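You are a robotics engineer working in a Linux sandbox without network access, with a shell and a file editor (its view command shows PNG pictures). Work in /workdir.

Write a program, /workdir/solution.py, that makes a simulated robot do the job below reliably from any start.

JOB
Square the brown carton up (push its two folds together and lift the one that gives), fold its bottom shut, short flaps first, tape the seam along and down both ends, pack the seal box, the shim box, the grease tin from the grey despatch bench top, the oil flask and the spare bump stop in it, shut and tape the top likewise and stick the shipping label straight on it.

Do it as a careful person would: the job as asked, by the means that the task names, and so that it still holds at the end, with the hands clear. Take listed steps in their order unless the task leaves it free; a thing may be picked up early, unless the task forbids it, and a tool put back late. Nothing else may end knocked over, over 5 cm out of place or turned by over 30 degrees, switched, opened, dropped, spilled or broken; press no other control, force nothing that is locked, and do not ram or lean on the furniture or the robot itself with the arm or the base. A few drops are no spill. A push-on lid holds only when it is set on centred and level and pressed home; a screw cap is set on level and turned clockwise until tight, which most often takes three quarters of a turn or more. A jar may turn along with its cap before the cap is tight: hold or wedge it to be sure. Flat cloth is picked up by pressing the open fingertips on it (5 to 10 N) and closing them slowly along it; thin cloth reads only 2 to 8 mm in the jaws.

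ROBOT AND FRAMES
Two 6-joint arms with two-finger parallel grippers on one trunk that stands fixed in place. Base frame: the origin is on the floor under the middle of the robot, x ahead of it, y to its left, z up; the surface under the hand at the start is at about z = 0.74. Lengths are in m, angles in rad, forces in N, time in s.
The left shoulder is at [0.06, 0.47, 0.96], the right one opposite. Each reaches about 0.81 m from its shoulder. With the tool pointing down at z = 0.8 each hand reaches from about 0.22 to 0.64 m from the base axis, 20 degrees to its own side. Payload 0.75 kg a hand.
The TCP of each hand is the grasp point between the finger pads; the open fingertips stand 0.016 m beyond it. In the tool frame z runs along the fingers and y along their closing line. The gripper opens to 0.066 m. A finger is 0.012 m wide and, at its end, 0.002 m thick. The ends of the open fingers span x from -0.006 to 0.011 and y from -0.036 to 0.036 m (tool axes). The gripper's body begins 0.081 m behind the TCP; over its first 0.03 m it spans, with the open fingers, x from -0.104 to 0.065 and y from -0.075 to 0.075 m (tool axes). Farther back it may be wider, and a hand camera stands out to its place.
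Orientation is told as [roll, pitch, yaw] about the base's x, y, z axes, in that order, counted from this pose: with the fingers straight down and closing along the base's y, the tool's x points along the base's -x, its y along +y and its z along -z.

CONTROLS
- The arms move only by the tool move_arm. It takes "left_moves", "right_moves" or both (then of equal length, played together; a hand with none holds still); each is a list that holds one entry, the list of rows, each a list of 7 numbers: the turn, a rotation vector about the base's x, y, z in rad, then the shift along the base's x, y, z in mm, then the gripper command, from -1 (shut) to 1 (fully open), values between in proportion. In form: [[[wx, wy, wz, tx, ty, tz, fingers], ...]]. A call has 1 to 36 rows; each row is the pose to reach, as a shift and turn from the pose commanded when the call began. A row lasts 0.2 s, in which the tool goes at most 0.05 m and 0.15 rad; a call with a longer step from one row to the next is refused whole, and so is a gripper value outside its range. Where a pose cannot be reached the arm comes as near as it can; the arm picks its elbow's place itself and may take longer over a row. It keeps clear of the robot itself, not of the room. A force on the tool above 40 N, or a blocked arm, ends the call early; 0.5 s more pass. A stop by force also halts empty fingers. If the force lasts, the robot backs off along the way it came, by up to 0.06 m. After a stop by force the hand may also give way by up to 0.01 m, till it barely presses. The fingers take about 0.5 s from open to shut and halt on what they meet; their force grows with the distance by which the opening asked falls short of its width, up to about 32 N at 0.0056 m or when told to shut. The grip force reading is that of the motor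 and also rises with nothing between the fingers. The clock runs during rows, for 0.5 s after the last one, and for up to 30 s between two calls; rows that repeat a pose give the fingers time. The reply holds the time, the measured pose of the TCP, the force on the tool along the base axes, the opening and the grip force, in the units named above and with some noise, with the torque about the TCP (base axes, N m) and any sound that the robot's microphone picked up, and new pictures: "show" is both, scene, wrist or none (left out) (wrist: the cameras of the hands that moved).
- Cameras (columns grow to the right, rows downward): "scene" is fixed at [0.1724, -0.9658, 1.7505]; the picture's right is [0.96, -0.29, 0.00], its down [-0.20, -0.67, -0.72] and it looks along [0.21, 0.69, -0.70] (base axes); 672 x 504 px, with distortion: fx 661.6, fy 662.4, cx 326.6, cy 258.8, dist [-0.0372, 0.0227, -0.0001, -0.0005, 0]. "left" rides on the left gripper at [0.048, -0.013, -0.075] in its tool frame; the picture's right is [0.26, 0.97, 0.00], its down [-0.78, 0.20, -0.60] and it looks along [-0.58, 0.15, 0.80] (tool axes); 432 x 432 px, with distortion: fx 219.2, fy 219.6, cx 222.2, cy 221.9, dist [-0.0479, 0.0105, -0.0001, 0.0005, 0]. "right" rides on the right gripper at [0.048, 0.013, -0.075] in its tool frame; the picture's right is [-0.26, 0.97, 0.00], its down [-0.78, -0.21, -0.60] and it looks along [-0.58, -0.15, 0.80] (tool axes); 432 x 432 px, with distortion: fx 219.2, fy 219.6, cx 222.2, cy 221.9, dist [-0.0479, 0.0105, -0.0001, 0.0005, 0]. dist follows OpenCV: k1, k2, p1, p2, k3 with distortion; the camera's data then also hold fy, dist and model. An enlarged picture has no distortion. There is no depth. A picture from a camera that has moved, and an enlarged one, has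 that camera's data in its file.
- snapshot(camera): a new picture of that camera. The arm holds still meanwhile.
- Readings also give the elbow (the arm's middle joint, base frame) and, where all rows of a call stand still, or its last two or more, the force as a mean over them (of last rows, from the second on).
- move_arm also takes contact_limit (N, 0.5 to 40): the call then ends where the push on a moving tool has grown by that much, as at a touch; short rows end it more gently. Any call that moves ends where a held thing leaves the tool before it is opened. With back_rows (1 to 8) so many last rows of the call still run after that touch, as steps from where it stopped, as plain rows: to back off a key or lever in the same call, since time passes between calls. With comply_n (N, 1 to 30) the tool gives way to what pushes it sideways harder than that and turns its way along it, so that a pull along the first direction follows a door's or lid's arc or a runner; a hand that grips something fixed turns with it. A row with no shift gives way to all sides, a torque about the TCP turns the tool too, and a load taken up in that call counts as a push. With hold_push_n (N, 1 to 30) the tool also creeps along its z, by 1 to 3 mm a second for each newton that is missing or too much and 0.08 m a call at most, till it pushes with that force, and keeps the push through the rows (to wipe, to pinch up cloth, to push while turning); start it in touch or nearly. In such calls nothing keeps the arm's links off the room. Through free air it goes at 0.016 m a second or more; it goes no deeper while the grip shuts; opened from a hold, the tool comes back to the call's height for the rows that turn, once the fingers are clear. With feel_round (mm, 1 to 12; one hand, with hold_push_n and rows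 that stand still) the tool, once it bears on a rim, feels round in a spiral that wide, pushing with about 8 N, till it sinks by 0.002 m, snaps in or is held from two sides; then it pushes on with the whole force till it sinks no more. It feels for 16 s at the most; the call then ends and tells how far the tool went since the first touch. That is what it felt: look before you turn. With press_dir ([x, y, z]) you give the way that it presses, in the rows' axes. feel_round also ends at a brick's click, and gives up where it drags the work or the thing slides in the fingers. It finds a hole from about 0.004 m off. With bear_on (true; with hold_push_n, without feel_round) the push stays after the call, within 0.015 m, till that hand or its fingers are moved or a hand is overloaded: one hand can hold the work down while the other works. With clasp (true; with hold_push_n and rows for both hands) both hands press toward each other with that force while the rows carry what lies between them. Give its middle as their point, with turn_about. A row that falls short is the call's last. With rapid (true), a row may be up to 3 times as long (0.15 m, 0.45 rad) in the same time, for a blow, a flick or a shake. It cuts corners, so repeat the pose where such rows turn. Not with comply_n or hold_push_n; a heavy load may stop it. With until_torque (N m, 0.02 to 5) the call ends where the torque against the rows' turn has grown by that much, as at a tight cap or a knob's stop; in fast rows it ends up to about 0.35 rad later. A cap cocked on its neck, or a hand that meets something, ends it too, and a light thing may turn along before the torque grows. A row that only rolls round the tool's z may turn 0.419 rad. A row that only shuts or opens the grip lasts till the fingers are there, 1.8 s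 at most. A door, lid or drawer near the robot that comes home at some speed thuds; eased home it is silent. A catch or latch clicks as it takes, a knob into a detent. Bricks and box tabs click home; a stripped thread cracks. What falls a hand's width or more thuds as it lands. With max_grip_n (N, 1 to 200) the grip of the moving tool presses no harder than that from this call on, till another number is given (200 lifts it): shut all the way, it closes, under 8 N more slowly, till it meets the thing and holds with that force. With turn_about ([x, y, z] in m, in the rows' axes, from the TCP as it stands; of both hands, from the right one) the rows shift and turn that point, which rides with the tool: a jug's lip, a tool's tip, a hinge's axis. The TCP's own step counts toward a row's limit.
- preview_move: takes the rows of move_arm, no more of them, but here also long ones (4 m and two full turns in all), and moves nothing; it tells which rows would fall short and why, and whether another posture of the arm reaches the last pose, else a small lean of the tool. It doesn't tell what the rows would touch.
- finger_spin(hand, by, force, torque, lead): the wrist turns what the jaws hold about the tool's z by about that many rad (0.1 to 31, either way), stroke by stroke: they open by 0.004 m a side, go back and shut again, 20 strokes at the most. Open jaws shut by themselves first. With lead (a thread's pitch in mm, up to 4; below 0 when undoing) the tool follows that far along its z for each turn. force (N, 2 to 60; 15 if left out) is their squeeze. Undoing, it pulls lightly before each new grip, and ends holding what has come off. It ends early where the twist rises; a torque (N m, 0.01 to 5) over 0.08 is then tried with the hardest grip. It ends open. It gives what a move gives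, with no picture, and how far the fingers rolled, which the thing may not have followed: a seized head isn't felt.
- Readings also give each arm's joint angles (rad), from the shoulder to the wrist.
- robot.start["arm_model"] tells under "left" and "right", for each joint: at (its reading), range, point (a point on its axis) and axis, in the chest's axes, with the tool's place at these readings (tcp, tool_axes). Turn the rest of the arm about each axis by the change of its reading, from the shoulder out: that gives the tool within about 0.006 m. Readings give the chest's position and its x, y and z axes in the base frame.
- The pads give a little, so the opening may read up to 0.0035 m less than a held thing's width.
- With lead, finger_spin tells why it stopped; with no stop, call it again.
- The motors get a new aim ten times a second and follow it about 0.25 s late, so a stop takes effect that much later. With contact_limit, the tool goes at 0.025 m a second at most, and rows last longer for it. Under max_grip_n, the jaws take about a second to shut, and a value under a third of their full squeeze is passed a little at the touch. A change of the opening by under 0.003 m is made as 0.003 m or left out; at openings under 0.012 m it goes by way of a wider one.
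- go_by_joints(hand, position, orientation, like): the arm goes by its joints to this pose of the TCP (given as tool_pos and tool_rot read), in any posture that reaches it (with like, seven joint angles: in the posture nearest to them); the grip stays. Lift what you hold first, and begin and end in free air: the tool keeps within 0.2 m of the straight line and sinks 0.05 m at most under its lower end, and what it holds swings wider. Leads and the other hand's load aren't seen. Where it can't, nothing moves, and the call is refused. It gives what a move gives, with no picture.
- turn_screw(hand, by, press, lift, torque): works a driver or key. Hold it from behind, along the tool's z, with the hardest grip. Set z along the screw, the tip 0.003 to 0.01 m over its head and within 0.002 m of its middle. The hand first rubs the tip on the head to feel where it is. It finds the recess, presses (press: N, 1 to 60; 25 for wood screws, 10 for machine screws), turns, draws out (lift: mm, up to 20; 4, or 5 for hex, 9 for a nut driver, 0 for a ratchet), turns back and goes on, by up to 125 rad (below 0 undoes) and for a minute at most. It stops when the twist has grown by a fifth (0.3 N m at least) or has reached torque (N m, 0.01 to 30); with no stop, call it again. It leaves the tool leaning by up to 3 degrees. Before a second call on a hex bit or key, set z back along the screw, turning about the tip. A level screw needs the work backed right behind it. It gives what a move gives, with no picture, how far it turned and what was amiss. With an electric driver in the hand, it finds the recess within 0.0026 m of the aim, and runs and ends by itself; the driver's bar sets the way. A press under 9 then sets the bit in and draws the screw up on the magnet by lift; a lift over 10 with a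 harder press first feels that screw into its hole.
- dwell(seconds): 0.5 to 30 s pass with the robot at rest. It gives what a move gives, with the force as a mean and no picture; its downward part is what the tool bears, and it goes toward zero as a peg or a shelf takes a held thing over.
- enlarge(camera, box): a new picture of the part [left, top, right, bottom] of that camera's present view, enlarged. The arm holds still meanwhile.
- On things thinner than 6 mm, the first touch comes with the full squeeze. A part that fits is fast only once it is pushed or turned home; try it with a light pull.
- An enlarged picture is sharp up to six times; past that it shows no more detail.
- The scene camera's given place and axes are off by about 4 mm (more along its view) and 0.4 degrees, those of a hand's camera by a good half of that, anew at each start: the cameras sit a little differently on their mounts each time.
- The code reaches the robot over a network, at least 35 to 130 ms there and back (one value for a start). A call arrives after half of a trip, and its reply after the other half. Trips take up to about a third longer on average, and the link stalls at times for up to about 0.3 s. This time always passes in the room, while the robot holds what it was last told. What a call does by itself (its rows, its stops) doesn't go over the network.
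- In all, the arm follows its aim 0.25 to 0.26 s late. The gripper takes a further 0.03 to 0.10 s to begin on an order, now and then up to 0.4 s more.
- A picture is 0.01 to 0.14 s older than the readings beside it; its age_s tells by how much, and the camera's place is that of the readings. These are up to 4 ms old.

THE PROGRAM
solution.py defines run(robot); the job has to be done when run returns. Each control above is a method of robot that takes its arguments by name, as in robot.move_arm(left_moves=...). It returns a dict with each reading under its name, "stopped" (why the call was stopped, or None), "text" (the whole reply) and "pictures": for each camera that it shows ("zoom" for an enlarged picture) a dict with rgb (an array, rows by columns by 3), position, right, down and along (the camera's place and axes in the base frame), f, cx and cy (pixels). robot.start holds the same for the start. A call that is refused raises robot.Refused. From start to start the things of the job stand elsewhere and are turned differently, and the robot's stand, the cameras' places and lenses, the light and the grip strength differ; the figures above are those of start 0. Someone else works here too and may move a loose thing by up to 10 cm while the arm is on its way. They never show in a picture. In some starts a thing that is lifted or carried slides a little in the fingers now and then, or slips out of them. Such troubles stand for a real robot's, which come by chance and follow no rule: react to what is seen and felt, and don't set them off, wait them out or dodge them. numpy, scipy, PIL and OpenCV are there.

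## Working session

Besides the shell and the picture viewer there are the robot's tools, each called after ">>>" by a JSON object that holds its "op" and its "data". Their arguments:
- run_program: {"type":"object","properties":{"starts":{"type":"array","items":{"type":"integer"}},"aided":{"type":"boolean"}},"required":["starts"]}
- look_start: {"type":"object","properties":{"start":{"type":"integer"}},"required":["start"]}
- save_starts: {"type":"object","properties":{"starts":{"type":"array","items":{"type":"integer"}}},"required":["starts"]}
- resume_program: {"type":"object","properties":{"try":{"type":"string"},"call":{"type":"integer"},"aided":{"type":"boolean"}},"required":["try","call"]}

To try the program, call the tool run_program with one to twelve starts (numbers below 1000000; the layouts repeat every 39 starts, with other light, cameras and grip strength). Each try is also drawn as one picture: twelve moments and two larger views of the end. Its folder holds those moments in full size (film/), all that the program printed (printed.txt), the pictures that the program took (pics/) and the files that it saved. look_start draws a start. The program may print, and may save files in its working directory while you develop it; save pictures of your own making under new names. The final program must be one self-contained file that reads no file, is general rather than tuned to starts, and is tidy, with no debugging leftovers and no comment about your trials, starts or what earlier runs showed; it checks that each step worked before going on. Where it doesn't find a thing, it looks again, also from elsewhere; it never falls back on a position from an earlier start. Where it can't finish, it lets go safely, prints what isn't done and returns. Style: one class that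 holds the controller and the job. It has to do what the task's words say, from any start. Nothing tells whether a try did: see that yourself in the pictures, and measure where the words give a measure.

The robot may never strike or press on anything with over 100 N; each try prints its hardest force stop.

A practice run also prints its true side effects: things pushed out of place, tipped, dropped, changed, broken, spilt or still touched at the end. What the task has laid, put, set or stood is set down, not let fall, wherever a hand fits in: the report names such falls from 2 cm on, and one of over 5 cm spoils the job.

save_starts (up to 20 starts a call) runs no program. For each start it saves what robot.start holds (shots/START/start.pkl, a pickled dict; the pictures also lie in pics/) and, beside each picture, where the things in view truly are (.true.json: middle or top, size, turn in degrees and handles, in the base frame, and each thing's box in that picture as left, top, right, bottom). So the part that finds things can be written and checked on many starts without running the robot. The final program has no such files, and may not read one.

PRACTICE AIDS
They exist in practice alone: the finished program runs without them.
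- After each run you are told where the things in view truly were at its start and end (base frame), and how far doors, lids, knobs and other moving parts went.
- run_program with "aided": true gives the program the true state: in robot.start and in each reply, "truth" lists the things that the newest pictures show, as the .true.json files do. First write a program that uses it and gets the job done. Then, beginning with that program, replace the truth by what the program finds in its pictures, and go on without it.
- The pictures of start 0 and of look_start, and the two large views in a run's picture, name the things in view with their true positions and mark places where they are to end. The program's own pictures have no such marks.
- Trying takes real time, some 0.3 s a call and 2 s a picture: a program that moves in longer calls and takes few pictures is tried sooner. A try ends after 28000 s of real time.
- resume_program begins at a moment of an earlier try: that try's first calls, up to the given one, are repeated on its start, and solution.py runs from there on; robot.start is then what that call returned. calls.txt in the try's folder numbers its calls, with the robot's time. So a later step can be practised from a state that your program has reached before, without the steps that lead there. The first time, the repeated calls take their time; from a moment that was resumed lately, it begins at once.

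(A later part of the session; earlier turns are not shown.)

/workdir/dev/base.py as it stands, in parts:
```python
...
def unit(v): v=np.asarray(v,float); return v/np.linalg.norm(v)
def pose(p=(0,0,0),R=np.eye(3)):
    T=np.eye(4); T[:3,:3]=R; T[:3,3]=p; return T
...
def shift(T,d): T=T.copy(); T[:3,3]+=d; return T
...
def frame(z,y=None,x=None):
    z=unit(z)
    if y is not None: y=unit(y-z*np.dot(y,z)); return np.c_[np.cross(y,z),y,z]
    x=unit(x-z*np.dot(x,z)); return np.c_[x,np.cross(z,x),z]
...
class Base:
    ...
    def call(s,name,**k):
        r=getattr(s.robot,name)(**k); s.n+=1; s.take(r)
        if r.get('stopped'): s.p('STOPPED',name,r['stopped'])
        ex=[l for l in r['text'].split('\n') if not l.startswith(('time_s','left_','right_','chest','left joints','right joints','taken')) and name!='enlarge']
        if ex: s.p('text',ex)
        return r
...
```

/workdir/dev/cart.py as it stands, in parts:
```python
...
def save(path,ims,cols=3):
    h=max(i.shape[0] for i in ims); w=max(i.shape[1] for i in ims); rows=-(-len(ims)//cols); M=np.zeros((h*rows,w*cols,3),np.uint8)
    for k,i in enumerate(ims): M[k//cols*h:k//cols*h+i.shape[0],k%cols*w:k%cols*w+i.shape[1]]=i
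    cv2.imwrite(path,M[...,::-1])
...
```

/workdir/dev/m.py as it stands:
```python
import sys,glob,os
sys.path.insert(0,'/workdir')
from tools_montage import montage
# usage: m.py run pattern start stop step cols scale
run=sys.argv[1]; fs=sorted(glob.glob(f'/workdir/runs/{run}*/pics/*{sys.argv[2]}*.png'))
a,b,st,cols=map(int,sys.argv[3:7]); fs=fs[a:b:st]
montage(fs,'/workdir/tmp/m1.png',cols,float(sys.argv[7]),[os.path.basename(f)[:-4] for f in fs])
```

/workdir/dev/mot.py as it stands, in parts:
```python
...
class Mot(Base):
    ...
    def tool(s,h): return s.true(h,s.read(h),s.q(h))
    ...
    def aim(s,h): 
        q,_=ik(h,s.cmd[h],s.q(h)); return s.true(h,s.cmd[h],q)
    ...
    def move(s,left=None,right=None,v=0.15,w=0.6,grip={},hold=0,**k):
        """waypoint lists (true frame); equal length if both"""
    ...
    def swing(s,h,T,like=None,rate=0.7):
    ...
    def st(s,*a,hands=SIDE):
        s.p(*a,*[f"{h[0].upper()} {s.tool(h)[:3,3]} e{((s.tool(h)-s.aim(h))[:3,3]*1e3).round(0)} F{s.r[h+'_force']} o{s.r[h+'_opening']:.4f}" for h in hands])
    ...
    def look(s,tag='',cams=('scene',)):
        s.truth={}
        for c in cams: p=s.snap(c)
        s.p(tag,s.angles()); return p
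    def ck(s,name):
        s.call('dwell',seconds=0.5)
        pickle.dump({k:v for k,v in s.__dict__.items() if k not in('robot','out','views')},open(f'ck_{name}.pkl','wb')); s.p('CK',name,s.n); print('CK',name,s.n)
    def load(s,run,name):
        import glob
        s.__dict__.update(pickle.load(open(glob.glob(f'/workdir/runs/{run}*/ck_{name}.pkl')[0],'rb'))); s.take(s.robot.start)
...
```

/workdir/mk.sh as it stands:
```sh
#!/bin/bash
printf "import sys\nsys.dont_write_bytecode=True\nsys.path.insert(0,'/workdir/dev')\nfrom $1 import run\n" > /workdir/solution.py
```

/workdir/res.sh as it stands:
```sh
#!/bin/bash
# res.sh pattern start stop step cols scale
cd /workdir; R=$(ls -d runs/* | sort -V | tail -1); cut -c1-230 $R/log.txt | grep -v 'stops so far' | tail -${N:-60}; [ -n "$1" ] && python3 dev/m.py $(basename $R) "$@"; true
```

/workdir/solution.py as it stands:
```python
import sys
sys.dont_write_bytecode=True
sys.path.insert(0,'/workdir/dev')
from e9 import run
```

View /workdir/tmp/m1.png

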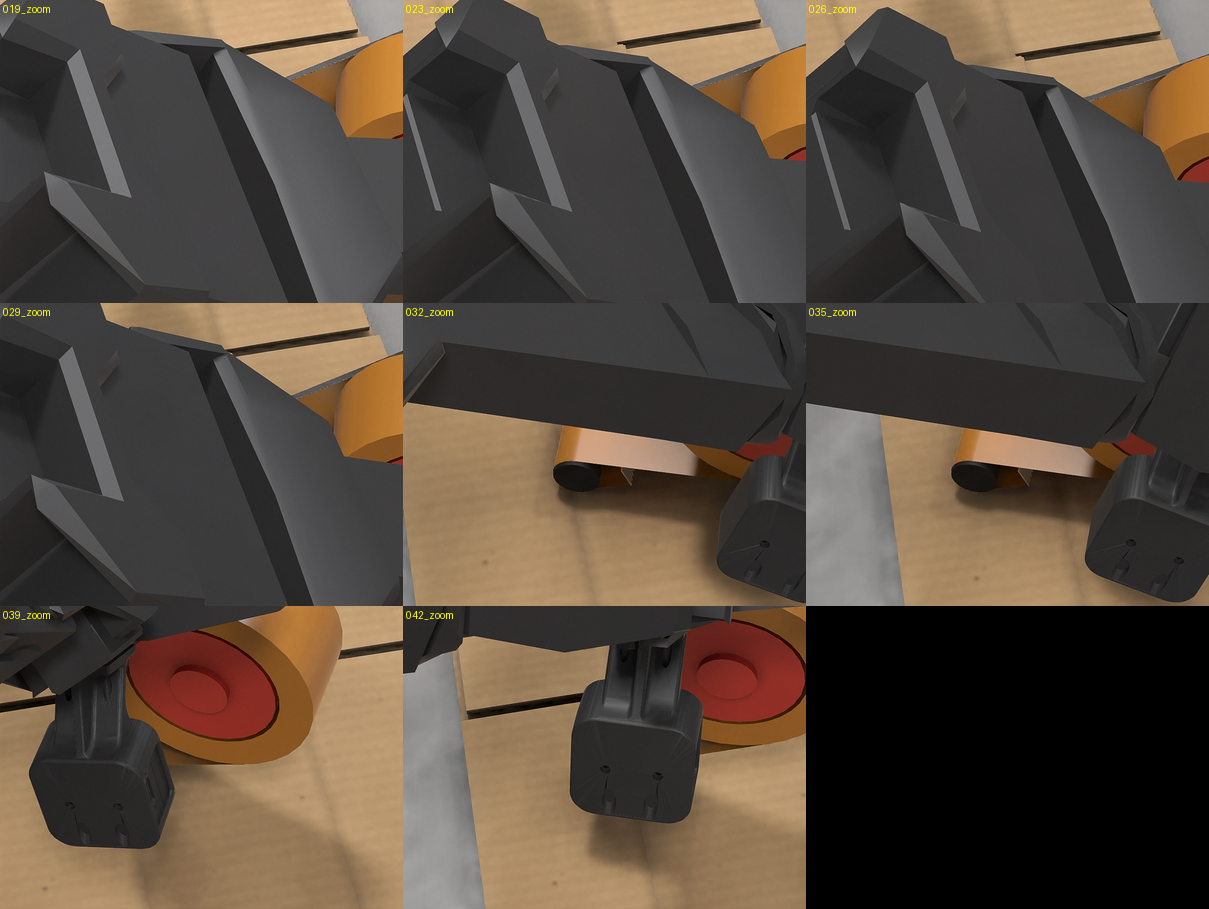

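```bash
cd /workdir && ls runs/015_start21/film; python3 -c "
from PIL import Image
im=Image.open('runs/015_start21/film.png'); print(im.size)
w,h=im.size
im.crop((0,int(h*.55),w,h)).save('tmp/m2.png')"
```

```text
00_7s.png
01_12s.png
02_21s.png
03_23s.png
04_27s.png
05_29s.png
06_32s.png
07_36s.png
08_38s.png
09_41s.png
10_44s.png
11_44s.png
(1280, 1000)
```

View /workdir/tmp/m2.png

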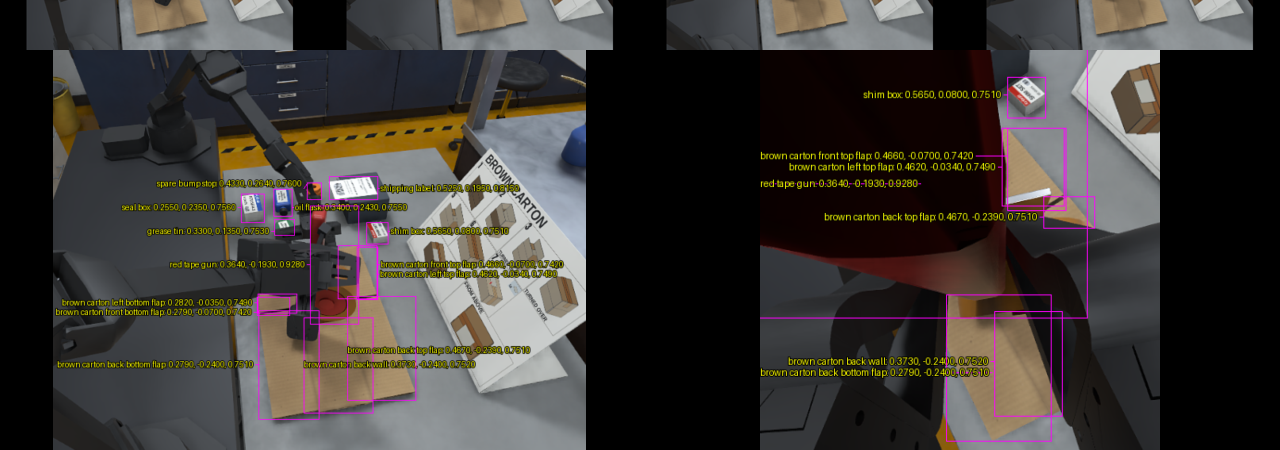

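```bash
cd /workdir && cat dev/e3.py; tail -12 runs/008_start21/log.txt | cut -c1-220; cat runs/009_start21/log.txt | cut -c1-200
```

```text
from mot import *
def run(robot):
    s=Mot(robot); s.begin(21)
    C=pose([0.37,-0.065,0.74],rz(D(-90)))
    def tip(p,z,x):  # fingertip pose in carton frame
        R=frame(z,x=np.array(x,float)); return C@pose(np.array(p)-R@[0.002,0,0.016],R)
    a=D(45)
    zl=np.array([np.cos(a),0,-np.sin(a)]); zr=zl*[-1,1,1]
    L=tip([-0.13,0,0.006],zl,-Z); Rr=tip([0.305,0,0.006],zr,-Z)
    s.go('left',shift(L,Z*.12)); s.go('right',shift(Rr,Z*.12))
    s.move(left=shift(L,Z*.02),right=shift(Rr,Z*.02),hold=1); s.settle(left=shift(L,Z*.02),right=shift(Rr,Z*.02)); s.st()
    s.move(left=shift(s.aim('left'),-Z*.02),right=shift(s.aim('right'),-Z*.02),v=.05,hold=1); s.st(); s.look('down',('scene','left','right'))
    s.move(right=tip([0.280,0,0.006],zr,-Z),v=.03,hold=1); s.st(); s.look('pushed',('scene','right'))
    def arc(th): 
        r=np.interp(th,[0,D(30)],[0.157,0.145]); return tip([0.12+r*np.cos(th)+0.008*np.sin(th),0,0.004+r*np.sin(th)-0.004*np.cos(th)+0.002],zr,-Z)
    last=2
    for th in (10,30,60,90):
        s.move(right=[arc(D(t)) for t in np.arange(last+2,th+1,2)],v=.05,hold=1); last=th; s.st(); s.look(f'th{th}',('scene','right'))
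    s.ck('sq90')
    s.move(right=[arc(D(t)) for t in np.arange(88,39,-2)],v=.05,hold=1); s.st(); s.look(f'back',('scene','right'))
    s.move(right=[arc(D(t)) for t in np.arange(42,116,2)],v=.08,hold=1); s.st(); s.look(f'115',('scene','right'))
    s.move(right=[arc(D(t)) for t in np.arange(112,39,-2)],v=.08,hold=1); s.st(); s.look(f'back',('scene','right'))
    s.call('dwell',seconds=5); s.look('later',('scene','right'))
    s.save()
[25 22.6] CK sq90 25
[26 25.9] L [0.383 0.084 0.76 ] e[ 7. 12. -6.] F[-2.2, 7.8, 5.4] o0.0658 R [ 0.377 -0.321  0.85 ] e[  7. -10.   1.] F[3.9, -5.8, 7.6] o0.0658
[28 25.9] back C[0.377, -0.048, 0.742] y-92.0 t0 th L34 R34 B146 b[nan -0 nan -0] t[nan -0 -0 -0]
[29 28.1] STOPPED move_arm stopped in row 8 (right hand): the force on the tool passed its limit at 45 N (the readings are from after the stop); the commanded pose is now the measured one
[29 28.1] text ['stops so far: 1, the hardest at 45 N', 'stopped in row 8 (right hand): the force on the tool passed its limit at 45 N (the readings are from after the stop); the commanded pose is now the measured one']
[29 28.1] L [0.385 0.087 0.759] e[ 9. 16. -7.] F[0.7, 1.2, 0.4] o0.0661 R [ 0.383 -0.262  0.908] e[ 0. -0.  0.] F[1.7, -0.5, 2.4] o0.0661
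[31 28.1] 115 C[0.378, -0.048, 0.742] y-91.0 t0 th L61 R61 B119 b[nan -0 nan -0] t[nan -0 -0 -0]
[32 32.8] text ['stops so far: 1, the hardest at 45 N']
[32 32.8] L [0.383 0.087 0.759] e[ 7. 16. -7.] F[1.1, 1.5, 0.0] o0.0661 R [ 0.368 -0.309  0.85 ] e[-2.  2.  1.] F[0.4, 0.8, 3.8] o0.0661
[34 32.8] back C[0.386, -0.046, 0.742] y-90.0 t0 th L39 R39 B141 b[nan -0 0 -0] t[nan -0 nan 0]
[35 38.5] text ['stops so far: 1, the hardest at 45 N']
[37 38.5] later C[0.386, -0.046, 0.742] y-90.0 t0 th L39 R39 B141 b[nan -0 0 -0] t[nan -0 nan 0]
[26 23.9] L [0.385 0.087 0.759] e[ 9. 15. -7.] F[-2.5, 9.5, 6.9] o0.0661 R [ 0.383 -0.207  0.923] e[ 0. -0.  3.] F[-2.4, -4.3, 10.1] o0.0661
[28 23.9] relax C[0.379, -0.049, 0.742] y-91.0 t0 th L83 R83 B97 b[nan -0 nan -0] t[nan -0 -0 -0]
[29 25.5] L [0.385 0.087 0.759] e[ 9. 15. -7.] F[-1.6, 8.9, 5.4] o0.0658 R [ 0.383 -0.187  0.924] e[ 1. -2.  4.] F[-3.9, -4.5, 11.6] o0.0661
[31 25.5] 90 C[0.379, -0.05, 0.742] y-91.0 t0 th L90 R90 B90 b[nan -0 nan -0] t[nan -0 -0 -0]
[32 26.9] L [0.395 0.096 0.758] e[19. 24. -7.] F[-0.8, 16.3, 4.2] o0.0661 R [ 0.389 -0.17   0.924] e[  6. -13.   6.] F[-12.1, -18.9, 17.1] o0.0661
[34 26.9] 100 C[0.387, -0.051, 0.742] y-92.0 t0 th L96 R96 B84 b[nan -0 nan -0] t[nan -0 -0 -0]
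[35 28.3] STOPPED move_arm stopped in row 4 (right hand): the force on the tool passed its limit at 40 N (the readings are from after the stop); the commanded pose is now the measured one
[35 28.3] text ['stops so far: 1, the hardest at 40 N', 'stopped in row 4 (right hand): the force on the tool passed its limit at 40 N (the readings are from after the stop); the commanded pose is now
[35 28.3] L [0.398 0.1   0.758] e[22. 28. -8.] F[-1.2, 2.4, 0.5] o0.0661 R [ 0.402 -0.166  0.922] e[-0.  0. -0.] F[7.0, 2.5, -1.0] o0.0658
[37 28.3] 110 C[0.396, -0.065, 0.742] y-90.0 t0 th L103 R103 B77 b[nan -0 -0 -0] t[nan -0 -0 -0]
[38 31.2] text ['stops so far: 1, the hardest at 40 N']
[38 31.2] L [0.398 0.1   0.758] e[22. 28. -8.] F[0.2, 0.9, 0.6] o0.0661 R [ 0.377 -0.306  0.977] e[-6.  1. -3.] F[1.3, 0.6, -6.6] o0.0661
[40 31.2] free C[0.385, -0.051, 0.742] y-94.0 t0 th L37 R37 B143 b[0 nan nan -0] t[0 nan -0 -0]
[41 36.9] text ['stops so far: 1, the hardest at 40 N']
[43 36.9] later C[0.385, -0.051, 0.742] y-94.0 t0 th L37 Rnan B143 b[0 nan nan -0] t[0 nan -0 -0]
[44 47.8] text ['stops so far: 1, the hardest at 40 N']
[46 47.8] later C[0.385, -0.051, 0.742] y-94.0 t0 th L37 Rnan B143 b[0 nan nan -0] t[0 nan -0 -0]
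```

```bash
cd /workdir && cat > dev/e10.py <<'E'
from mot import *
def run(robot):
    s=Mot(robot); s.load('008','sq90')
    s.move(left=shift(s.aim('left'),[0,-.14,0]),right=shift(s.aim('right'),[0,-.125,-.002]),v=.08,hold=1); s.st(); s.look('shifted')
    c=np.array(s.truth['carton']['centre']); th=D(s.truth['left wall']['now'])
    R=frame([0,-.3,-1],x=Y)
    def top(t,dz): return pose(c+[0,.07-.17*np.cos(t),.005+.17*np.sin(t)+dz]-R@[0.002,0,.016],R)
    A=s.aim('left')
    s.move(left=[shift(A,[0,.04,.02]),shift(A,[0,.06,.2])]); s.st(); s.look('left away')
    c=np.array(s.truth['carton']['centre']); th=D(s.truth['left wall']['now'])
    s.swing('left',top(th,.05)); s.move(left=top(th,-.003),v=.05,hold=1); s.st()
    s.move(right=[shift(s.aim('right'),[0,-.03,.03]),shift(s.aim('right'),[0,-.08,.15])]); s.st(); s.look('held'); s.ck('held')
    for a,b in((th,D(120)),(D(120),D(150)),(D(150),D(176))):
        s.move(left=[top(t,-.002) for t in np.linspace(a,b,8)],v=.08,hold=1); s.st(); s.look('bent'); s.ck(f'b{np.degrees(b):.0f}')
    s.move(left=[top(t,(D(176)-t)*.02) for t in np.linspace(D(176),D(130),8)],v=.06,hold=1); s.st(); s.look('up130')
    s.move(left=[top(t,(D(176)-t)*.02) for t in np.linspace(D(130),D(90),8)],v=.06,hold=1); s.st(); s.look('up90')
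    s.call('dwell',seconds=5); s.look('later')
E
./mk.sh e10
```

```text
(no output)
```

>>> {"op": "resume_program", "data": {"try": "008_start21", "call": 25, "aided": true}}

```text
start 21: the program crashed; ended at 27 s after 4 calls; force stops 0; side effects: none; picture: runs/016_start21/film.png
truly, at the start (base frame, m): brown carton middle [0.37, -0.065, 0.742], turned -90.0 degrees; seal box middle [0.255, 0.235, 0.756], turned -87.0 degrees; brown carton inside top [0.325, -0.065, 0.828], turned -90.0 degrees; shim box middle [0.565, 0.08, 0.751], turned 93.0 degrees; grease tin middle [0.33, 0.135, 0.753], turned -80.0 degrees; oil flask middle [0.34, 0.243, 0.755], turned -93.0 degrees; spare bump stop middle [0.433, 0.264, 0.76], turned -16.0 degrees; shipping label middle [0.525, 0.195, 0.815], turned -90.0 degrees; brown carton left wall middle [0.37, -0.03, 0.749], turned to 2.0 degrees (shut 90.0, open 0.0); brown carton left bottom flap middle [0.28, -0.03, 0.749], turned to 0.0 degrees (shut 90.0, open 0.0); brown carton front bottom flap middle [0.276, -0.065, 0.742], turned to 0.0 degrees (shut 90.0, open 0.0); brown carton left top flap middle [0.46, -0.03, 0.749], turned to 0.0 degrees (shut 90.0, open 0.0); brown carton front top flap middle [0.464, -0.065, 0.742], turned to 0.0 degrees (shut 90.0, open 0.0); brown carton back wall middle [0.37, -0.235, 0.752], turned to 178.0 degrees (shut 90.0, open 0.0); brown carton back bottom flap middle [0.276, -0.235, 0.752], turned to 0.0 degrees (shut 90.0, open 0.0); brown carton back top flap middle [0.464, -0.235, 0.752], turned to 0.0 degrees (shut 90.0, open 0.0)
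truly, at the end (base frame, m): brown carton middle [0.363, -0.063, 0.742], turned -89.0 degrees; seal box middle [0.255, 0.235, 0.756], turned -87.0 degrees; brown carton inside top [0.319, -0.063, 0.828], turned -89.0 degrees; shim box middle [0.565, 0.08, 0.751], turned 93.0 degrees; grease tin middle [0.337, 0.145, 0.753], turned -77.0 degrees; oil flask middle [0.34, 0.243, 0.755], turned -93.0 degrees; spare bump stop middle [0.433, 0.264, 0.76], turned -16.0 degrees; shipping label middle [0.525, 0.195, 0.815], turned -90.0 degrees; brown carton back wall middle [0.365, -0.22, 0.811], turned to 157.3 degrees (shut 90.0, open 0.0); brown carton right wall middle [0.365, -0.262, 0.775], turned to 22.7 degrees (shut 90.0, open 0.0); brown carton left wall middle [0.363, -0.02, 0.778], turned to 22.7 degrees (shut 90.0, open 0.0); brown carton right top flap middle [0.455, -0.261, 0.775], turned to -0.1 degrees (shut 90.0, open 0.0); brown carton back top flap middle [0.459, -0.219, 0.811], turned to 0.1 degrees (shut 90.0, open 0.0); brown carton right bottom flap middle [0.275, -0.263, 0.775], turned to -0.1 degrees (shut 90.0, open 0.0); brown carton back bottom flap middle [0.271, -0.22, 0.811], turned to 0.1 degrees (shut 90.0, open 0.0); brown carton left top flap middle [0.453, -0.02, 0.778], turned to -0.0 degrees (shut 90.0, open 0.0)
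truly, parts that move: brown carton left wall turns from 90 (shut) to 0 (open) degrees: 2 at the start, 2 to 82 on the way, 22.7 at the end; brown carton left bottom flap turns from 90 (shut) to 0 (open) degrees: 0 at the start, 0 to 0 on the way, -0 at the end; brown carton front bottom flap turns from 90 (shut) to 0 (open) degrees: 0 at the start, 0 to 0 on the way, 0 at the end; brown carton left top flap turns from 90 (shut) to 0 (open) degrees: 0 at the start, 0 to 0 on the way, -0 at the end; brown carton front top flap turns from 90 (shut) to 0 (open) degrees: 0 at the start, 0 to 0 on the way, 0 at the end; brown carton back wall turns from 90 (shut) to 0 (open) degrees: 178 at the start, 98 to 178 on the way, 157.3 at the end; brown carton back bottom flap turns from 90 (shut) to 0 (open) degrees: 0 at the start, 0 to 0.1 on the way, 0.1 at the end; brown carton back top flap turns from 90 (shut) to 0 (open) degrees: 0 at the start, 0 to 0.1 on the way, 0.1 at the end
Traceback (most recent call last):
  File "/workdir/dev/e10.py", line 11, in run
    s.swing('left',top(th,.05)); s.move(left=top(th,-.003),v=.05,hold=1); s.st()
    ~~~~~~~^^^^^^^^^^^^^^^^^^^^
  File "/workdir/dev/mot.py", line 43, in swing
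    if m<0: raise RuntimeError(f'swing out of reach {q1} {m}')
            ^^^^^^^^^^^^^^^^^^^^^^^^^^^^^^^^^^^^^^^^^^^^^^^^^^
RuntimeError: swing out of reach [ 1.074  1.198  0.196  0.176  1.445 -0.478] -0.45791676557803684
```

```bash
cd /workdir && ./res.sh scene 0 9 1 3 0.6
```

```text
[26 25.1] L [ 0.372 -0.064  0.758] e[-4.  5. -8.] F[-5.3, 7.5, 6.3] o0.0661 R [ 0.37  -0.329  0.901] e[ 0. -1. -0.] F[1.1, -1.4, 2.2] o0.0661
[27 25.1] shifted C[0.364, -0.189, 0.79] y-90.0 t24 th L51 R51 B129 b[nan -0 nan -0] t[nan -0 0 -0]
[28 27.4] L [ 0.372 -0.007  0.942] e[ -4.   2. -23.] F[0.5, -1.8, -4.7] o0.0661 R [ 0.37  -0.329  0.901] e[-0. -1. -1.] F[0.2, -0.3, 2.8] o0.0661
[29 27.4] left away C[0.363, -0.063, 0.742] y-89.0 t0 th L23 R23 B157 b[nan -0 0 nan] t[nan -0 0 -0]
```

View /workdir/tmp/m1.png

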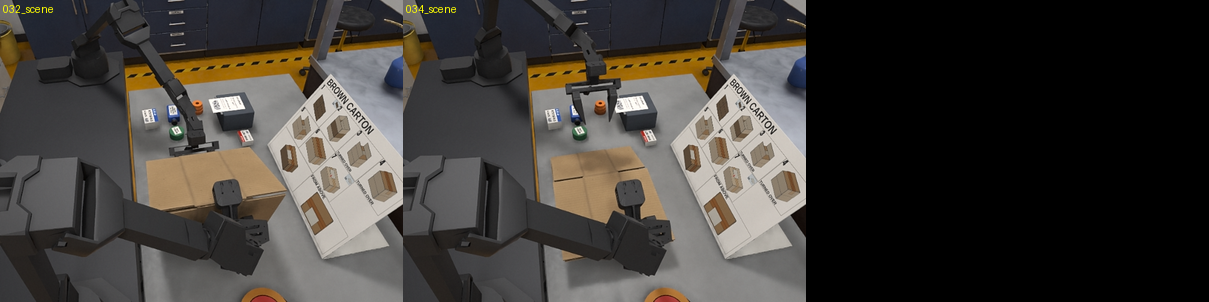

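```bash
cd /workdir && cat > dev/e10.py <<'E'
from mot import *
def run(robot):
    s=Mot(robot); s.load('008','sq90')
    T=s.tool('right'); s.move(right=shift(T,[0,0.012,-0.009]),v=.05,hold=1); s.st(); s.look('relax')
    A=s.aim('left')
    s.move(left=[shift(A,[0,.025,.01]),shift(A,[0,.04,.06]),shift(A,[-.05,.12,.25])]); s.st(); s.look('left away'); s.ck('held')
    th=D(s.truth['left wall']['now']); T=s.aim('right')
    def top(t,dz): return shift(T,[0,-.17*(np.cos(t)-np.cos(th)),.17*(np.sin(t)-np.sin(th))+dz])
    for a,b in((th,D(110)),(D(110),D(130)),(D(130),D(150))):
        s.move(right=[top(t,0) for t in np.linspace(a,b,8)],v=.06,hold=1); s.st(); s.look('bent'); s.ck(f'b{np.degrees(b):.0f}')
    s.move(right=[top(t,(D(150)-t)*.02) for t in np.linspace(D(150),D(120),8)],v=.06,hold=1); s.st(); s.look('up120')
    s.move(right=[top(t,(D(150)-t)*.025) for t in np.linspace(D(120),D(80),8)],v=.06,hold=1); s.st(); s.look('up80')
    s.move(right=shift(s.aim('right'),[0,-.05,.05]))
    s.call('dwell',seconds=5); s.look('later')
E
./mk.sh e10
```

```text
(no output)
```

>>> {"op": "resume_program", "data": {"try": "008_start21", "call": 25, "aided": true}}

```text
start 21: the program ran to its end; ended at 49 s after 21 calls; force stops 0; side effects: w carton right bottom is still touched; picture: runs/017_start21/film.png
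truly, at the start (base frame, m): brown carton middle [0.37, -0.065, 0.742], turned -90.0 degrees; seal box middle [0.255, 0.235, 0.756], turned -87.0 degrees; brown carton inside top [0.325, -0.065, 0.828], turned -90.0 degrees; shim box middle [0.565, 0.08, 0.751], turned 93.0 degrees; grease tin middle [0.33, 0.135, 0.753], turned -80.0 degrees; oil flask middle [0.34, 0.243, 0.755], turned -93.0 degrees; spare bump stop middle [0.433, 0.264, 0.76], turned -16.0 degrees; shipping label middle [0.525, 0.195, 0.815], turned -90.0 degrees; brown carton left wall middle [0.37, -0.03, 0.749], turned to 2.0 degrees (shut 90.0, open 0.0); brown carton left bottom flap middle [0.28, -0.03, 0.749], turned to 0.0 degrees (shut 90.0, open 0.0); brown carton front bottom flap middle [0.276, -0.065, 0.742], turned to 0.0 degrees (shut 90.0, open 0.0); brown carton left top flap middle [0.46, -0.03, 0.749], turned to 0.0 degrees (shut 90.0, open 0.0); brown carton front top flap middle [0.464, -0.065, 0.742], turned to 0.0 degrees (shut 90.0, open 0.0); brown carton back wall middle [0.37, -0.235, 0.752], turned to 178.0 degrees (shut 90.0, open 0.0); brown carton back bottom flap middle [0.276, -0.235, 0.752], turned to 0.0 degrees (shut 90.0, open 0.0); brown carton back top flap middle [0.464, -0.235, 0.752], turned to 0.0 degrees (shut 90.0, open 0.0)
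truly, at the end (base frame, m): brown carton middle [0.363, 0.046, 0.742], turned -104.0 degrees; seal box middle [0.255, 0.237, 0.756], turned -86.0 degrees; brown carton inside top [0.32, 0.057, 0.828], turned -104.0 degrees; shim box middle [0.565, 0.08, 0.751], turned 93.0 degrees; grease tin middle [0.341, 0.208, 0.753], turned -95.0 degrees; oil flask middle [0.345, 0.28, 0.755], turned -92.0 degrees; spare bump stop middle [0.433, 0.264, 0.76], turned -16.0 degrees; shipping label middle [0.525, 0.196, 0.815], turned -90.0 degrees; brown carton back top flap middle [0.421, -0.113, 0.841], turned to -0.7 degrees (shut 90.0, open 0.0); brown carton right top flap middle [0.406, -0.161, 0.79], turned to 1.2 degrees (shut 90.0, open 0.0); brown carton back wall middle [0.33, -0.091, 0.841], turned to 145.9 degrees (shut 90.0, open 0.0); brown carton left bottom flap middle [0.288, 0.116, 0.793], turned to 0.4 degrees (shut 90.0, open 0.0); brown carton right wall middle [0.318, -0.14, 0.79], turned to 34.1 degrees (shut 90.0, open 0.0); brown carton left wall middle [0.375, 0.095, 0.793], turned to 34.1 degrees (shut 90.0, open 0.0); brown carton back bottom flap middle [0.239, -0.068, 0.841], turned to 0.0 degrees (shut 90.0, open 0.0); brown carton left top flap middle [0.463, 0.074, 0.792], turned to 1.1 degrees (shut 90.0, open 0.0)
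truly, parts that move: brown carton left wall turns from 90 (shut) to 0 (open) degrees: 2 at the start, 2 to 87 on the way, 34.1 at the end; brown carton left bottom flap turns from 90 (shut) to 0 (open) degrees: 0 at the start, 0 to 0.4 on the way, 0.4 at the end; brown carton front bottom flap turns from 90 (shut) to 0 (open) degrees: 0 at the start, 0 to 1.2 on the way, 1.2 at the end; brown carton left top flap turns from 90 (shut) to 0 (open) degrees: 0 at the start, 0 to 7.1 on the way, 1.1 at the end; brown carton front top flap turns from 90 (shut) to 0 (open) degrees: 0 at the start, -1.2 to 0 on the way, -0.9 at the end; brown carton back wall turns from 90 (shut) to 0 (open) degrees: 178 at the start, 93 to 178 on the way, 145.9 at the end; brown carton back bottom flap turns from 90 (shut) to 0 (open) degrees: 0 at the start, 0 to 0 on the way, 0 at the end; brown carton back top flap turns from 90 (shut) to 0 (open) degrees: 0 at the start, -0.8 to 0 on the way, -0.7 at the end
CK held 30
CK b110 33
CK b130 36
CK b150 39
```

```bash
cd /workdir && ./res.sh scene 0 9 1 4 0.45
```

```text
[26 23.7] L [0.385 0.087 0.759] e[ 9. 15. -7.] F[-1.7, 10.6, 7.2] o0.0661 R [ 0.383 -0.197  0.923] e[ 1.  0. 10.] F[-6.7, -5.7, 17.1] o0.0661
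[27 23.7] relax C[0.379, -0.049, 0.742] y-91.0 t0 th L87 R87 B93 b[nan -0 nan -0] t[0 -0 -0 -0]
[28 26.4] L [0.324 0.193 1.004] e[ -2.   1. -11.] F[0.9, -0.5, -4.9] o0.0661 R [ 0.383 -0.196  0.924] e[ 1.  1. 10.] F[-5.2, -5.0, 16.5] o0.0661
[29 26.4] left away C[0.379, -0.049, 0.742] y-91.0 t0 th L87 R87 B93 b[nan -0 -0 -0] t[0 -0 -0 nan]
[30 27.5] CK held 30
[31 29.5] L [0.324 0.193 1.005] e[ -2.   1. -10.] F[1.2, -2.1, -4.9] o0.0661 R [ 0.379 -0.134  0.897] e[-3. -5. -7.] F[-6.0, -4.7, 1.7] o0.0661
[32 29.5] bent C[0.379, 0.022, 0.76] y-94.0 t8 th L71 R71 B109 b[0 0 0 0] t[0 -0 0 nan]
[33 30.6] CK b110 33
[34 32.4] L [0.324 0.193 1.006] e[ -2.   1. -10.] F[1.2, -0.4, -3.7] o0.0661 R [ 0.379 -0.083  0.867] e[-3. -4. -7.] F[-6.3, -6.1, 2.4] o0.0661
[35 32.4] bent C[0.375, 0.044, 0.797] y-97.0 t28 th L58 R58 B122 b[nan 0 0 0] t[-1 1 0 4]
[36 33.5] CK b130 36
[37 35.3] L [0.325 0.193 1.007] e[-1.  1. -9.] F[2.0, -2.3, -4.0] o0.0661 R [ 0.381 -0.047  0.824] e[-1. -7. -5.] F[-6.0, -9.1, 5.6] o0.0658
[38 35.3] bent C[0.366, 0.062, 0.803] y-104.0 t31 th L63 R63 B117 b[nan 0 0 0] t[-1 1 -1 7]
[39 36.5] CK b150 39
[40 39.0] L [0.325 0.193 1.007] e[-1.  1. -9.] F[2.6, -1.5, -2.6] o0.0661 R [ 0.381 -0.105  0.887] e[ -1.  -2. -15.] F[7.4, 5.6, -5.0] o0.0661
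[41 39.0] up120 C[0.364, 0.053, 0.783] y-104.0 t20 th L53 R53 B127 b[0 0 0 0] t[-1 2 -1 2]
[42 42.0] L [0.325 0.193 1.008] e[-1.  1. -8.] F[2.6, -1.6, -2.6] o0.0661 R [ 0.382 -0.217  0.933] e[-0.  1. -9.] F[7.6, 3.2, -3.4] o0.0661
[43 42.0] up80 C[0.363, 0.046, 0.742] y-104.0 t0 th L34 R34 B146 b[nan 1 0 0] t[nan 1 -1 nan]
[46 48.8] later C[0.363, 0.046, 0.742] y-104.0 t0 th L34 R34 B146 b[nan nan 0 0] t[nan 1 -1 1]
```

View /workdir/tmp/m1.png

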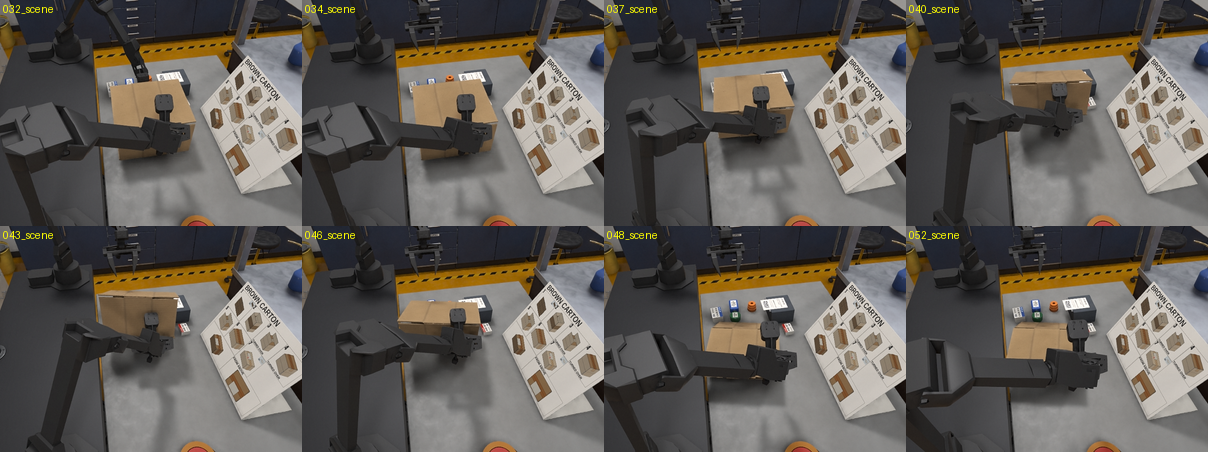

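```bash
cd /workdir && cat > dev/e11.py <<'E'
from mot import *
def run(robot):
    s=Mot(robot); s.load('017','held')
    c=np.array([0.379,-0.049,0.742]); th=D(87)
    # flap test: back bottom flap, hinge along y
    hinge=c+[-.051,.05,.175]
    R=frame([.85,-.3,-.4],x=Z)
    def fl(ph,r=.05): 
        d=np.array([-np.cos(ph),0,-np.sin(ph)]); n=np.array([-np.sin(ph),0,np.cos(ph)])
        Rr=frame(unit([np.interp(ph,[0,D(130)],[.4,.9]),-.3,np.interp(ph,[0,D(130)],[-.9,-.35])]),y=Y)
        return pose(hinge+d*r+n*.004+Z*.008-Rr@[0,0,.016],Rr)
    s.grip['left']=-1
    s.swing('left',fl(D(-35)))
    for a in (45,90,125):
        s.move(left=[fl(t) for t in np.linspace(D(-20),D(a),10)],v=.08,hold=1); s.st(hands=['left']); s.look(f'flap{a}')
        s.move(left=[fl(t) for t in np.linspace(D(a),D(-20),10)],v=.08,hold=1); s.look('released')
    R=frame([0.2,-.5,-1],y=X); R=frame(R[:,2],x=-Y)
    def top(t,dz,slide=0): return pose(c+[0,.08-.17*np.cos(t)-slide,.005+.17*np.sin(t)+dz]-R@[0.002,0,.016],R)
    s.move(left=shift(s.aim('left'),Z*.05)); s.grip['left']=1
    s.swing('left',top(th,.05)); s.move(left=top(th,-.008),v=.05,hold=1); s.st()
    s.move(right=[shift(s.aim('right'),[0,-.03,.03]),shift(s.aim('right'),[0,-.08,.15])]); s.st(); s.look('held'); s.ck('held')
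    for a,b in((th,D(110)),(D(110),D(130)),(D(130),D(150))):
        s.move(left=[top(t,-.008) for t in np.linspace(a,b,8)],v=.08,hold=1); s.st(hands=['left']); s.look('bent'); s.ck(f'b{np.degrees(b):.0f}')
    s.move(left=[top(t,-.008+(D(150)-t)*.02) for t in np.linspace(D(150),D(120),8)],v=.06,hold=1); s.st(hands=['left']); s.look('up120')
    s.move(left=[top(t,-.008+(D(150)-t)*.025) for t in np.linspace(D(120),D(80),8)],v=.06,hold=1); s.st(hands=['left']); s.look('up80')
    s.call('dwell',seconds=5); s.look('later')
E
./mk.sh e11
```

```text
(no output)
```

>>> {"op": "resume_program", "data": {"try": "017_start21", "call": 30, "aided": true}}

```text
start 21: the program ran to its end; ended at 74 s after 34 calls; force stops 0; side effects: none; picture: runs/018_start21/film.png
truly, at the start (base frame, m): brown carton middle [0.37, -0.065, 0.742], turned -90.0 degrees; seal box middle [0.255, 0.235, 0.756], turned -87.0 degrees; brown carton inside top [0.325, -0.065, 0.828], turned -90.0 degrees; shim box middle [0.565, 0.08, 0.751], turned 93.0 degrees; grease tin middle [0.33, 0.135, 0.753], turned -80.0 degrees; oil flask middle [0.34, 0.243, 0.755], turned -93.0 degrees; spare bump stop middle [0.433, 0.264, 0.76], turned -16.0 degrees; shipping label middle [0.525, 0.195, 0.815], turned -90.0 degrees; brown carton left wall middle [0.37, -0.03, 0.749], turned to 2.0 degrees (shut 90.0, open 0.0); brown carton left bottom flap middle [0.28, -0.03, 0.749], turned to 0.0 degrees (shut 90.0, open 0.0); brown carton front bottom flap middle [0.276, -0.065, 0.742], turned to 0.0 degrees (shut 90.0, open 0.0); brown carton left top flap middle [0.46, -0.03, 0.749], turned to 0.0 degrees (shut 90.0, open 0.0); brown carton front top flap middle [0.464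, -0.065, 0.742], turned to 0.0 degrees (shut 90.0, open 0.0); brown carton back wall middle [0.37, -0.235, 0.752], turned to 178.0 degrees (shut 90.0, open 0.0); brown carton back bottom flap middle [0.276, -0.235, 0.752], turned to 0.0 degrees (shut 90.0, open 0.0); brown carton back top flap middle [0.464, -0.235, 0.752], turned to 0.0 degrees (shut 90.0, open 0.0)
truly, at the end (base frame, m): brown carton middle [0.379, 0.012, 0.743], turned -94.0 degrees; seal box middle [0.255, 0.235, 0.756], turned -87.0 degrees; brown carton inside top [0.335, 0.016, 0.83], turned -94.0 degrees; shim box middle [0.565, 0.08, 0.751], turned 93.0 degrees; grease tin middle [0.334, 0.163, 0.753], turned -84.0 degrees; oil flask middle [0.34, 0.243, 0.755], turned -93.0 degrees; spare bump stop middle [0.433, 0.264, 0.76], turned -16.0 degrees; shipping label middle [0.525, 0.195, 0.815], turned -90.0 degrees; brown carton left wall middle [0.384, 0.066, 0.799], turned to 38.2 degrees (shut 90.0, open 0.0); brown carton back wall middle [0.37, -0.121, 0.851], turned to 141.9 degrees (shut 90.0, open 0.0); brown carton left bottom flap middle [0.294, 0.073, 0.8], turned to 0.0 degrees (shut 90.0, open 0.0); brown carton left top flap middle [0.473, 0.06, 0.797], turned to -0.0 degrees (shut 90.0, open 0.0); brown carton back bottom flap middle [0.277, -0.114, 0.847], turned to 7.9 degrees (shut 90.0, open 0.0); brown carton back top flap middle [0.464, -0.128, 0.85], turned to 0.0 degrees (shut 90.0, open 0.0); brown carton front bottom flap middle [0.285, 0.019, 0.745], turned to 1.2 degrees (shut 90.0, open 0.0); brown carton front top flap middle [0.472, 0.005, 0.742], turned to 0.6 degrees (shut 90.0, open 0.0)
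truly, parts that move: brown carton left wall turns from 90 (shut) to 0 (open) degrees: 2 at the start, 2 to 87.1 on the way, 38.2 at the end; brown carton left bottom flap turns from 90 (shut) to 0 (open) degrees: 0 at the start, 0 to 0 on the way, 0 at the end; brown carton front bottom flap turns from 90 (shut) to 0 (open) degrees: 0 at the start, 0 to 1.2 on the way, 1.2 at the end; brown carton left top flap turns from 90 (shut) to 0 (open) degrees: 0 at the start, 0 to 0 on the way, -0 at the end; brown carton front top flap turns from 90 (shut) to 0 (open) degrees: 0 at the start, 0 to 0.6 on the way, 0.6 at the end; brown carton back wall turns from 90 (shut) to 0 (open) degrees: 178 at the start, 92.9 to 178 on the way, 141.9 at the end; brown carton back bottom flap turns from 90 (shut) to 0 (open) degrees: 0 at the start, 0 to 28.5 on the way, 7.9 at the end; brown carton back top flap turns from 90 (shut) to 0 (open) degrees: 0 at the start, 0 to 0 on the way, 0 at the end
CK held 49
CK b110 52
CK b130 55
CK b150 58
```

```bash
cd /workdir && ./res.sh scene 0 13 1 4 0.45
```

```text
[30 27.5] swing left [ 0.459 -0.176  2.125  0.926  0.926 -1.545] [ 1.234  0.262  1.606 -0.328  0.833  1.366] min z 0.969
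[32 34.0] L [0.276 0.006 0.906] e[-5.  0.  1.] F[-4.0, 1.8, 8.2] o0.0000
[33 34.0] flap45 C[0.379, -0.049, 0.742] y-91.0 t0 th L87 R87 B93 b[0 -0 28 -0] t[nan -0 -0 -0]
[35 35.7] released C[0.378, 0.01, 0.742] y-94.0 t0 th L61 R61 B119 b[nan -3 11 0] t[nan -0 0 nan]
[36 37.9] L [0.311 0.007 0.88 ] e[-0.  1. -3.] F[0.6, -1.7, 3.3] o0.0000
[37 37.9] flap90 C[0.379, 0.012, 0.743] y-94.0 t1 th L40 R40 B140 b[1 nan 8 0] t[nan -0 0 nan]
[39 40.2] released C[0.379, 0.012, 0.743] y-94.0 t1 th L40 R40 B140 b[nan -4 8 0] t[nan -0 0 nan]
[40 42.6] L [0.338 0.009 0.88 ] e[-2.  3. -8.] F[-1.2, 6.4, 3.5] o0.0000
[41 42.6] flap125 C[0.379, 0.012, 0.743] y-94.0 t1 th L40 R40 B140 b[1 nan 8 0] t[nan -0 0 nan]
[43 45.0] released C[0.379, 0.012, 0.743] y-94.0 t1 th L38 R38 B142 b[nan -4 8 0] t[nan -0 0 nan]
[44 46.1] swing left [ 1.25   0.224  1.528 -0.305  0.947  1.333] [0.894 0.307 1.503 0.221 0.818 2.347] min z 0.986
[46 51.4] L [0.374 0.033 0.918] e[-2.  2. -4.] F[0.6, -1.2, 3.7] o0.0661 R [ 0.382 -0.199  0.911] e[-1. -2. -3.] F[-0.4, -0.2, 2.0] o0.0661
[47 53.2] L [0.374 0.033 0.918] e[-2.  2. -4.] F[0.5, -0.3, 3.7] o0.0661 R [ 0.382 -0.277  1.051] e[ -0.  -0. -13.] F[0.8, 0.7, -5.3] o0.0661
[48 53.2] held C[0.379, 0.012, 0.743] y-94.0 t1 th L38 Rnan B142 b[1 nan 8 0] t[1 nan 0 -0]
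[49 54.3] CK held 49
[50 56.1] L [0.374 0.099 0.898] e[ -2.   1. -14.] F[7.3, -8.2, -2.1] o0.0661
[51 56.1] bent C[0.379, 0.012, 0.743] y-94.0 t1 th L38 Rnan B142 b[1 nan 8 0] t[1 nan nan -0]
[52 57.3] CK b110 52
[53 58.8] L [0.375 0.151 0.87 ] e[ -1.   2. -12.] F[7.5, -6.8, -2.5] o0.0661
[54 58.8] bent C[0.379, 0.012, 0.743] y-94.0 t1 th L38 Rnan B142 b[1 nan nan 0] t[1 nan 0 -0]
[55 60.0] CK b130 55
[56 61.5] L [0.374 0.186 0.836] e[-2. -1. -1.] F[1.0, -0.5, 4.1] o0.0661
[57 61.5] bent C[0.379, 0.012, 0.743] y-94.0 t1 th L38 Rnan B142 b[1 nan nan 0] t[1 nan 0 -0]
[58 62.7] CK b150 58
[59 65.2] L [0.373 0.13  0.898] e[ -3.   5. -12.] F[0.0, 0.2, -4.2] o0.0661
[60 65.2] up120 C[0.379, 0.012, 0.743] y-94.0 t1 th L38 Rnan B142 b[1 nan nan 0] t[1 nan 0 -0]
[61 68.3] L [0.374 0.015 0.94 ] e[ -2.   4. -10.] F[-5.9, 8.5, -1.2] o0.0661
[62 68.3] up80 C[0.379, 0.012, 0.743] y-94.0 t1 th L38 Rnan B142 b[1 nan 8 0] t[1 nan 0 -0]
[64 73.9] later C[0.379, 0.012, 0.743] y-94.0 t1 th L38 Rnan B142 b[1 nan 8 0] t[1 nan 0 -0]
```

View /workdir/tmp/m1.png

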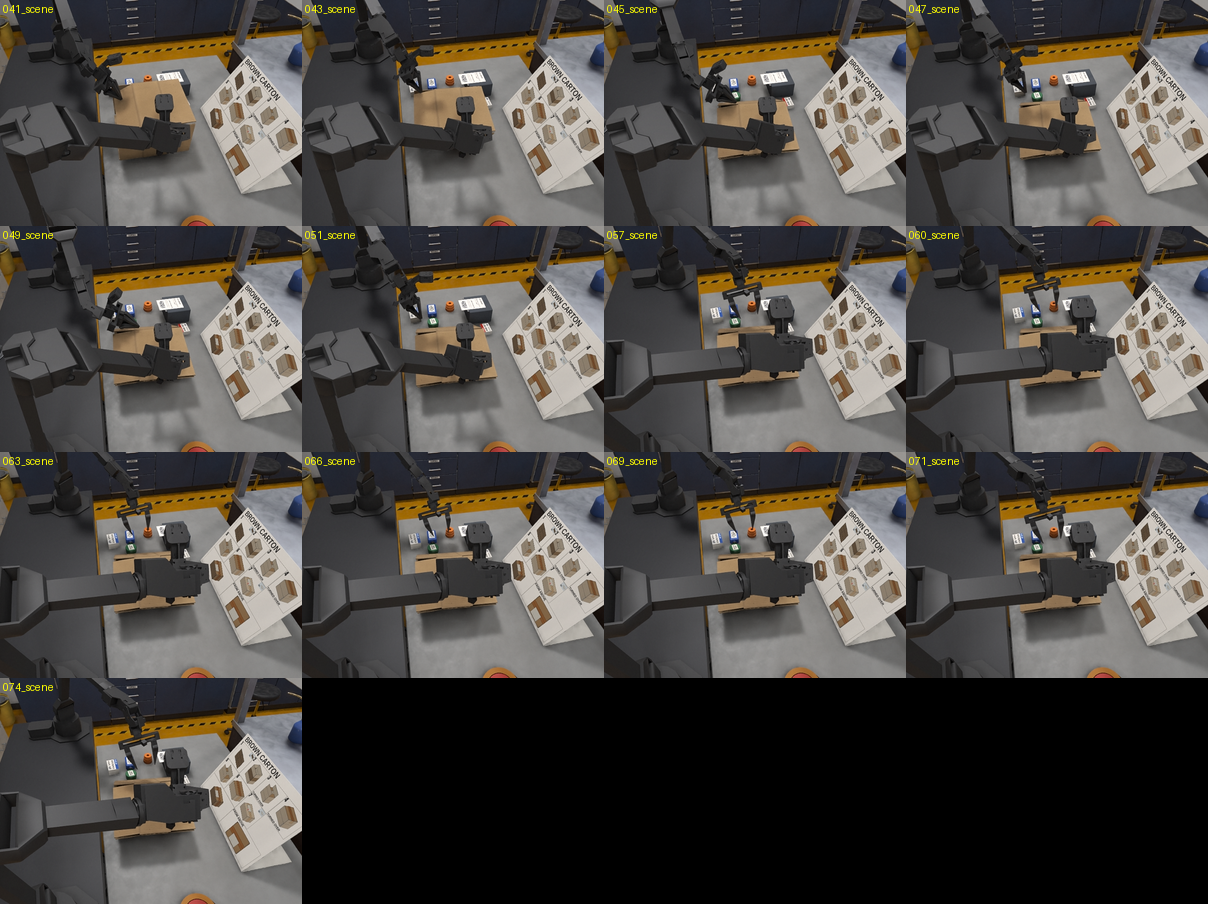

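```bash
cd /workdir && cat > dev/e11.py <<'E'
from mot import *
def run(robot):
    s=Mot(robot); s.load('017','held')
    c=np.array([0.379,-0.049,0.742]); th=D(87)
    R=frame([0.2,-.5,-1],x=-Y)
    def top(t,dz,slide=0): return pose(c+[0,.08-.17*np.cos(t)-slide,.005+.17*np.sin(t)+dz]-R@[0.002,0,.016],R)
    s.swing('left',top(th,.05)); s.move(left=top(th,-.008),v=.05,hold=1); s.st()
    s.move(right=[shift(s.aim('right'),[0,-.03,.03]),shift(s.aim('right'),[0,-.08,.15])]); s.st(); s.look('held'); s.ck('held')
    hinge=c+[-.051,-.07,.175]
    def fl(ph,r=.05): 
        d=np.array([-np.cos(ph),0,-np.sin(ph)]); n=np.array([-np.sin(ph),0,np.cos(ph)])
        Rr=frame(unit([np.interp(ph,[0,D(130)],[.4,.9]),.3,np.interp(ph,[0,D(130)],[-.9,-.3])]),y=Y)
        return pose(hinge+d*r+n*.001+Z*.005-Rr@[0,0,.016],Rr)
    s.grip['right']=-1
    s.swing('right',fl(D(-35)))
    for a in (55,100,135):
        s.move(right=[fl(t) for t in np.linspace(D(-10),D(a),10)],v=.08,hold=1); s.st(hands=['right']); s.look(f'flap{a}')
        s.move(right=[fl(t) for t in np.linspace(D(a),D(-10),10)],v=.08,hold=1); s.look('released')
    s.move(right=shift(s.aim('right'),[0,-.2,.05]))
    for a,b in((th,D(110)),(D(110),D(130)),(D(130),D(150))):
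        s.move(left=[top(t,-.008) for t in np.linspace(a,b,8)],v=.08,hold=1); s.st(hands=['left']); s.look('bent'); s.ck(f'b{np.degrees(b):.0f}')
    s.move(left=[top(t,-.008+(D(150)-t)*.02) for t in np.linspace(D(150),D(120),8)],v=.06,hold=1); s.st(hands=['left']); s.look('up120')
    s.move(left=[top(t,-.008+(D(150)-t)*.025) for t in np.linspace(D(120),D(80),8)],v=.06,hold=1); s.st(hands=['left']); s.look('up80')
    s.call('dwell',seconds=5); s.look('later')
E
./mk.sh e11
```

```text
(no output)
```

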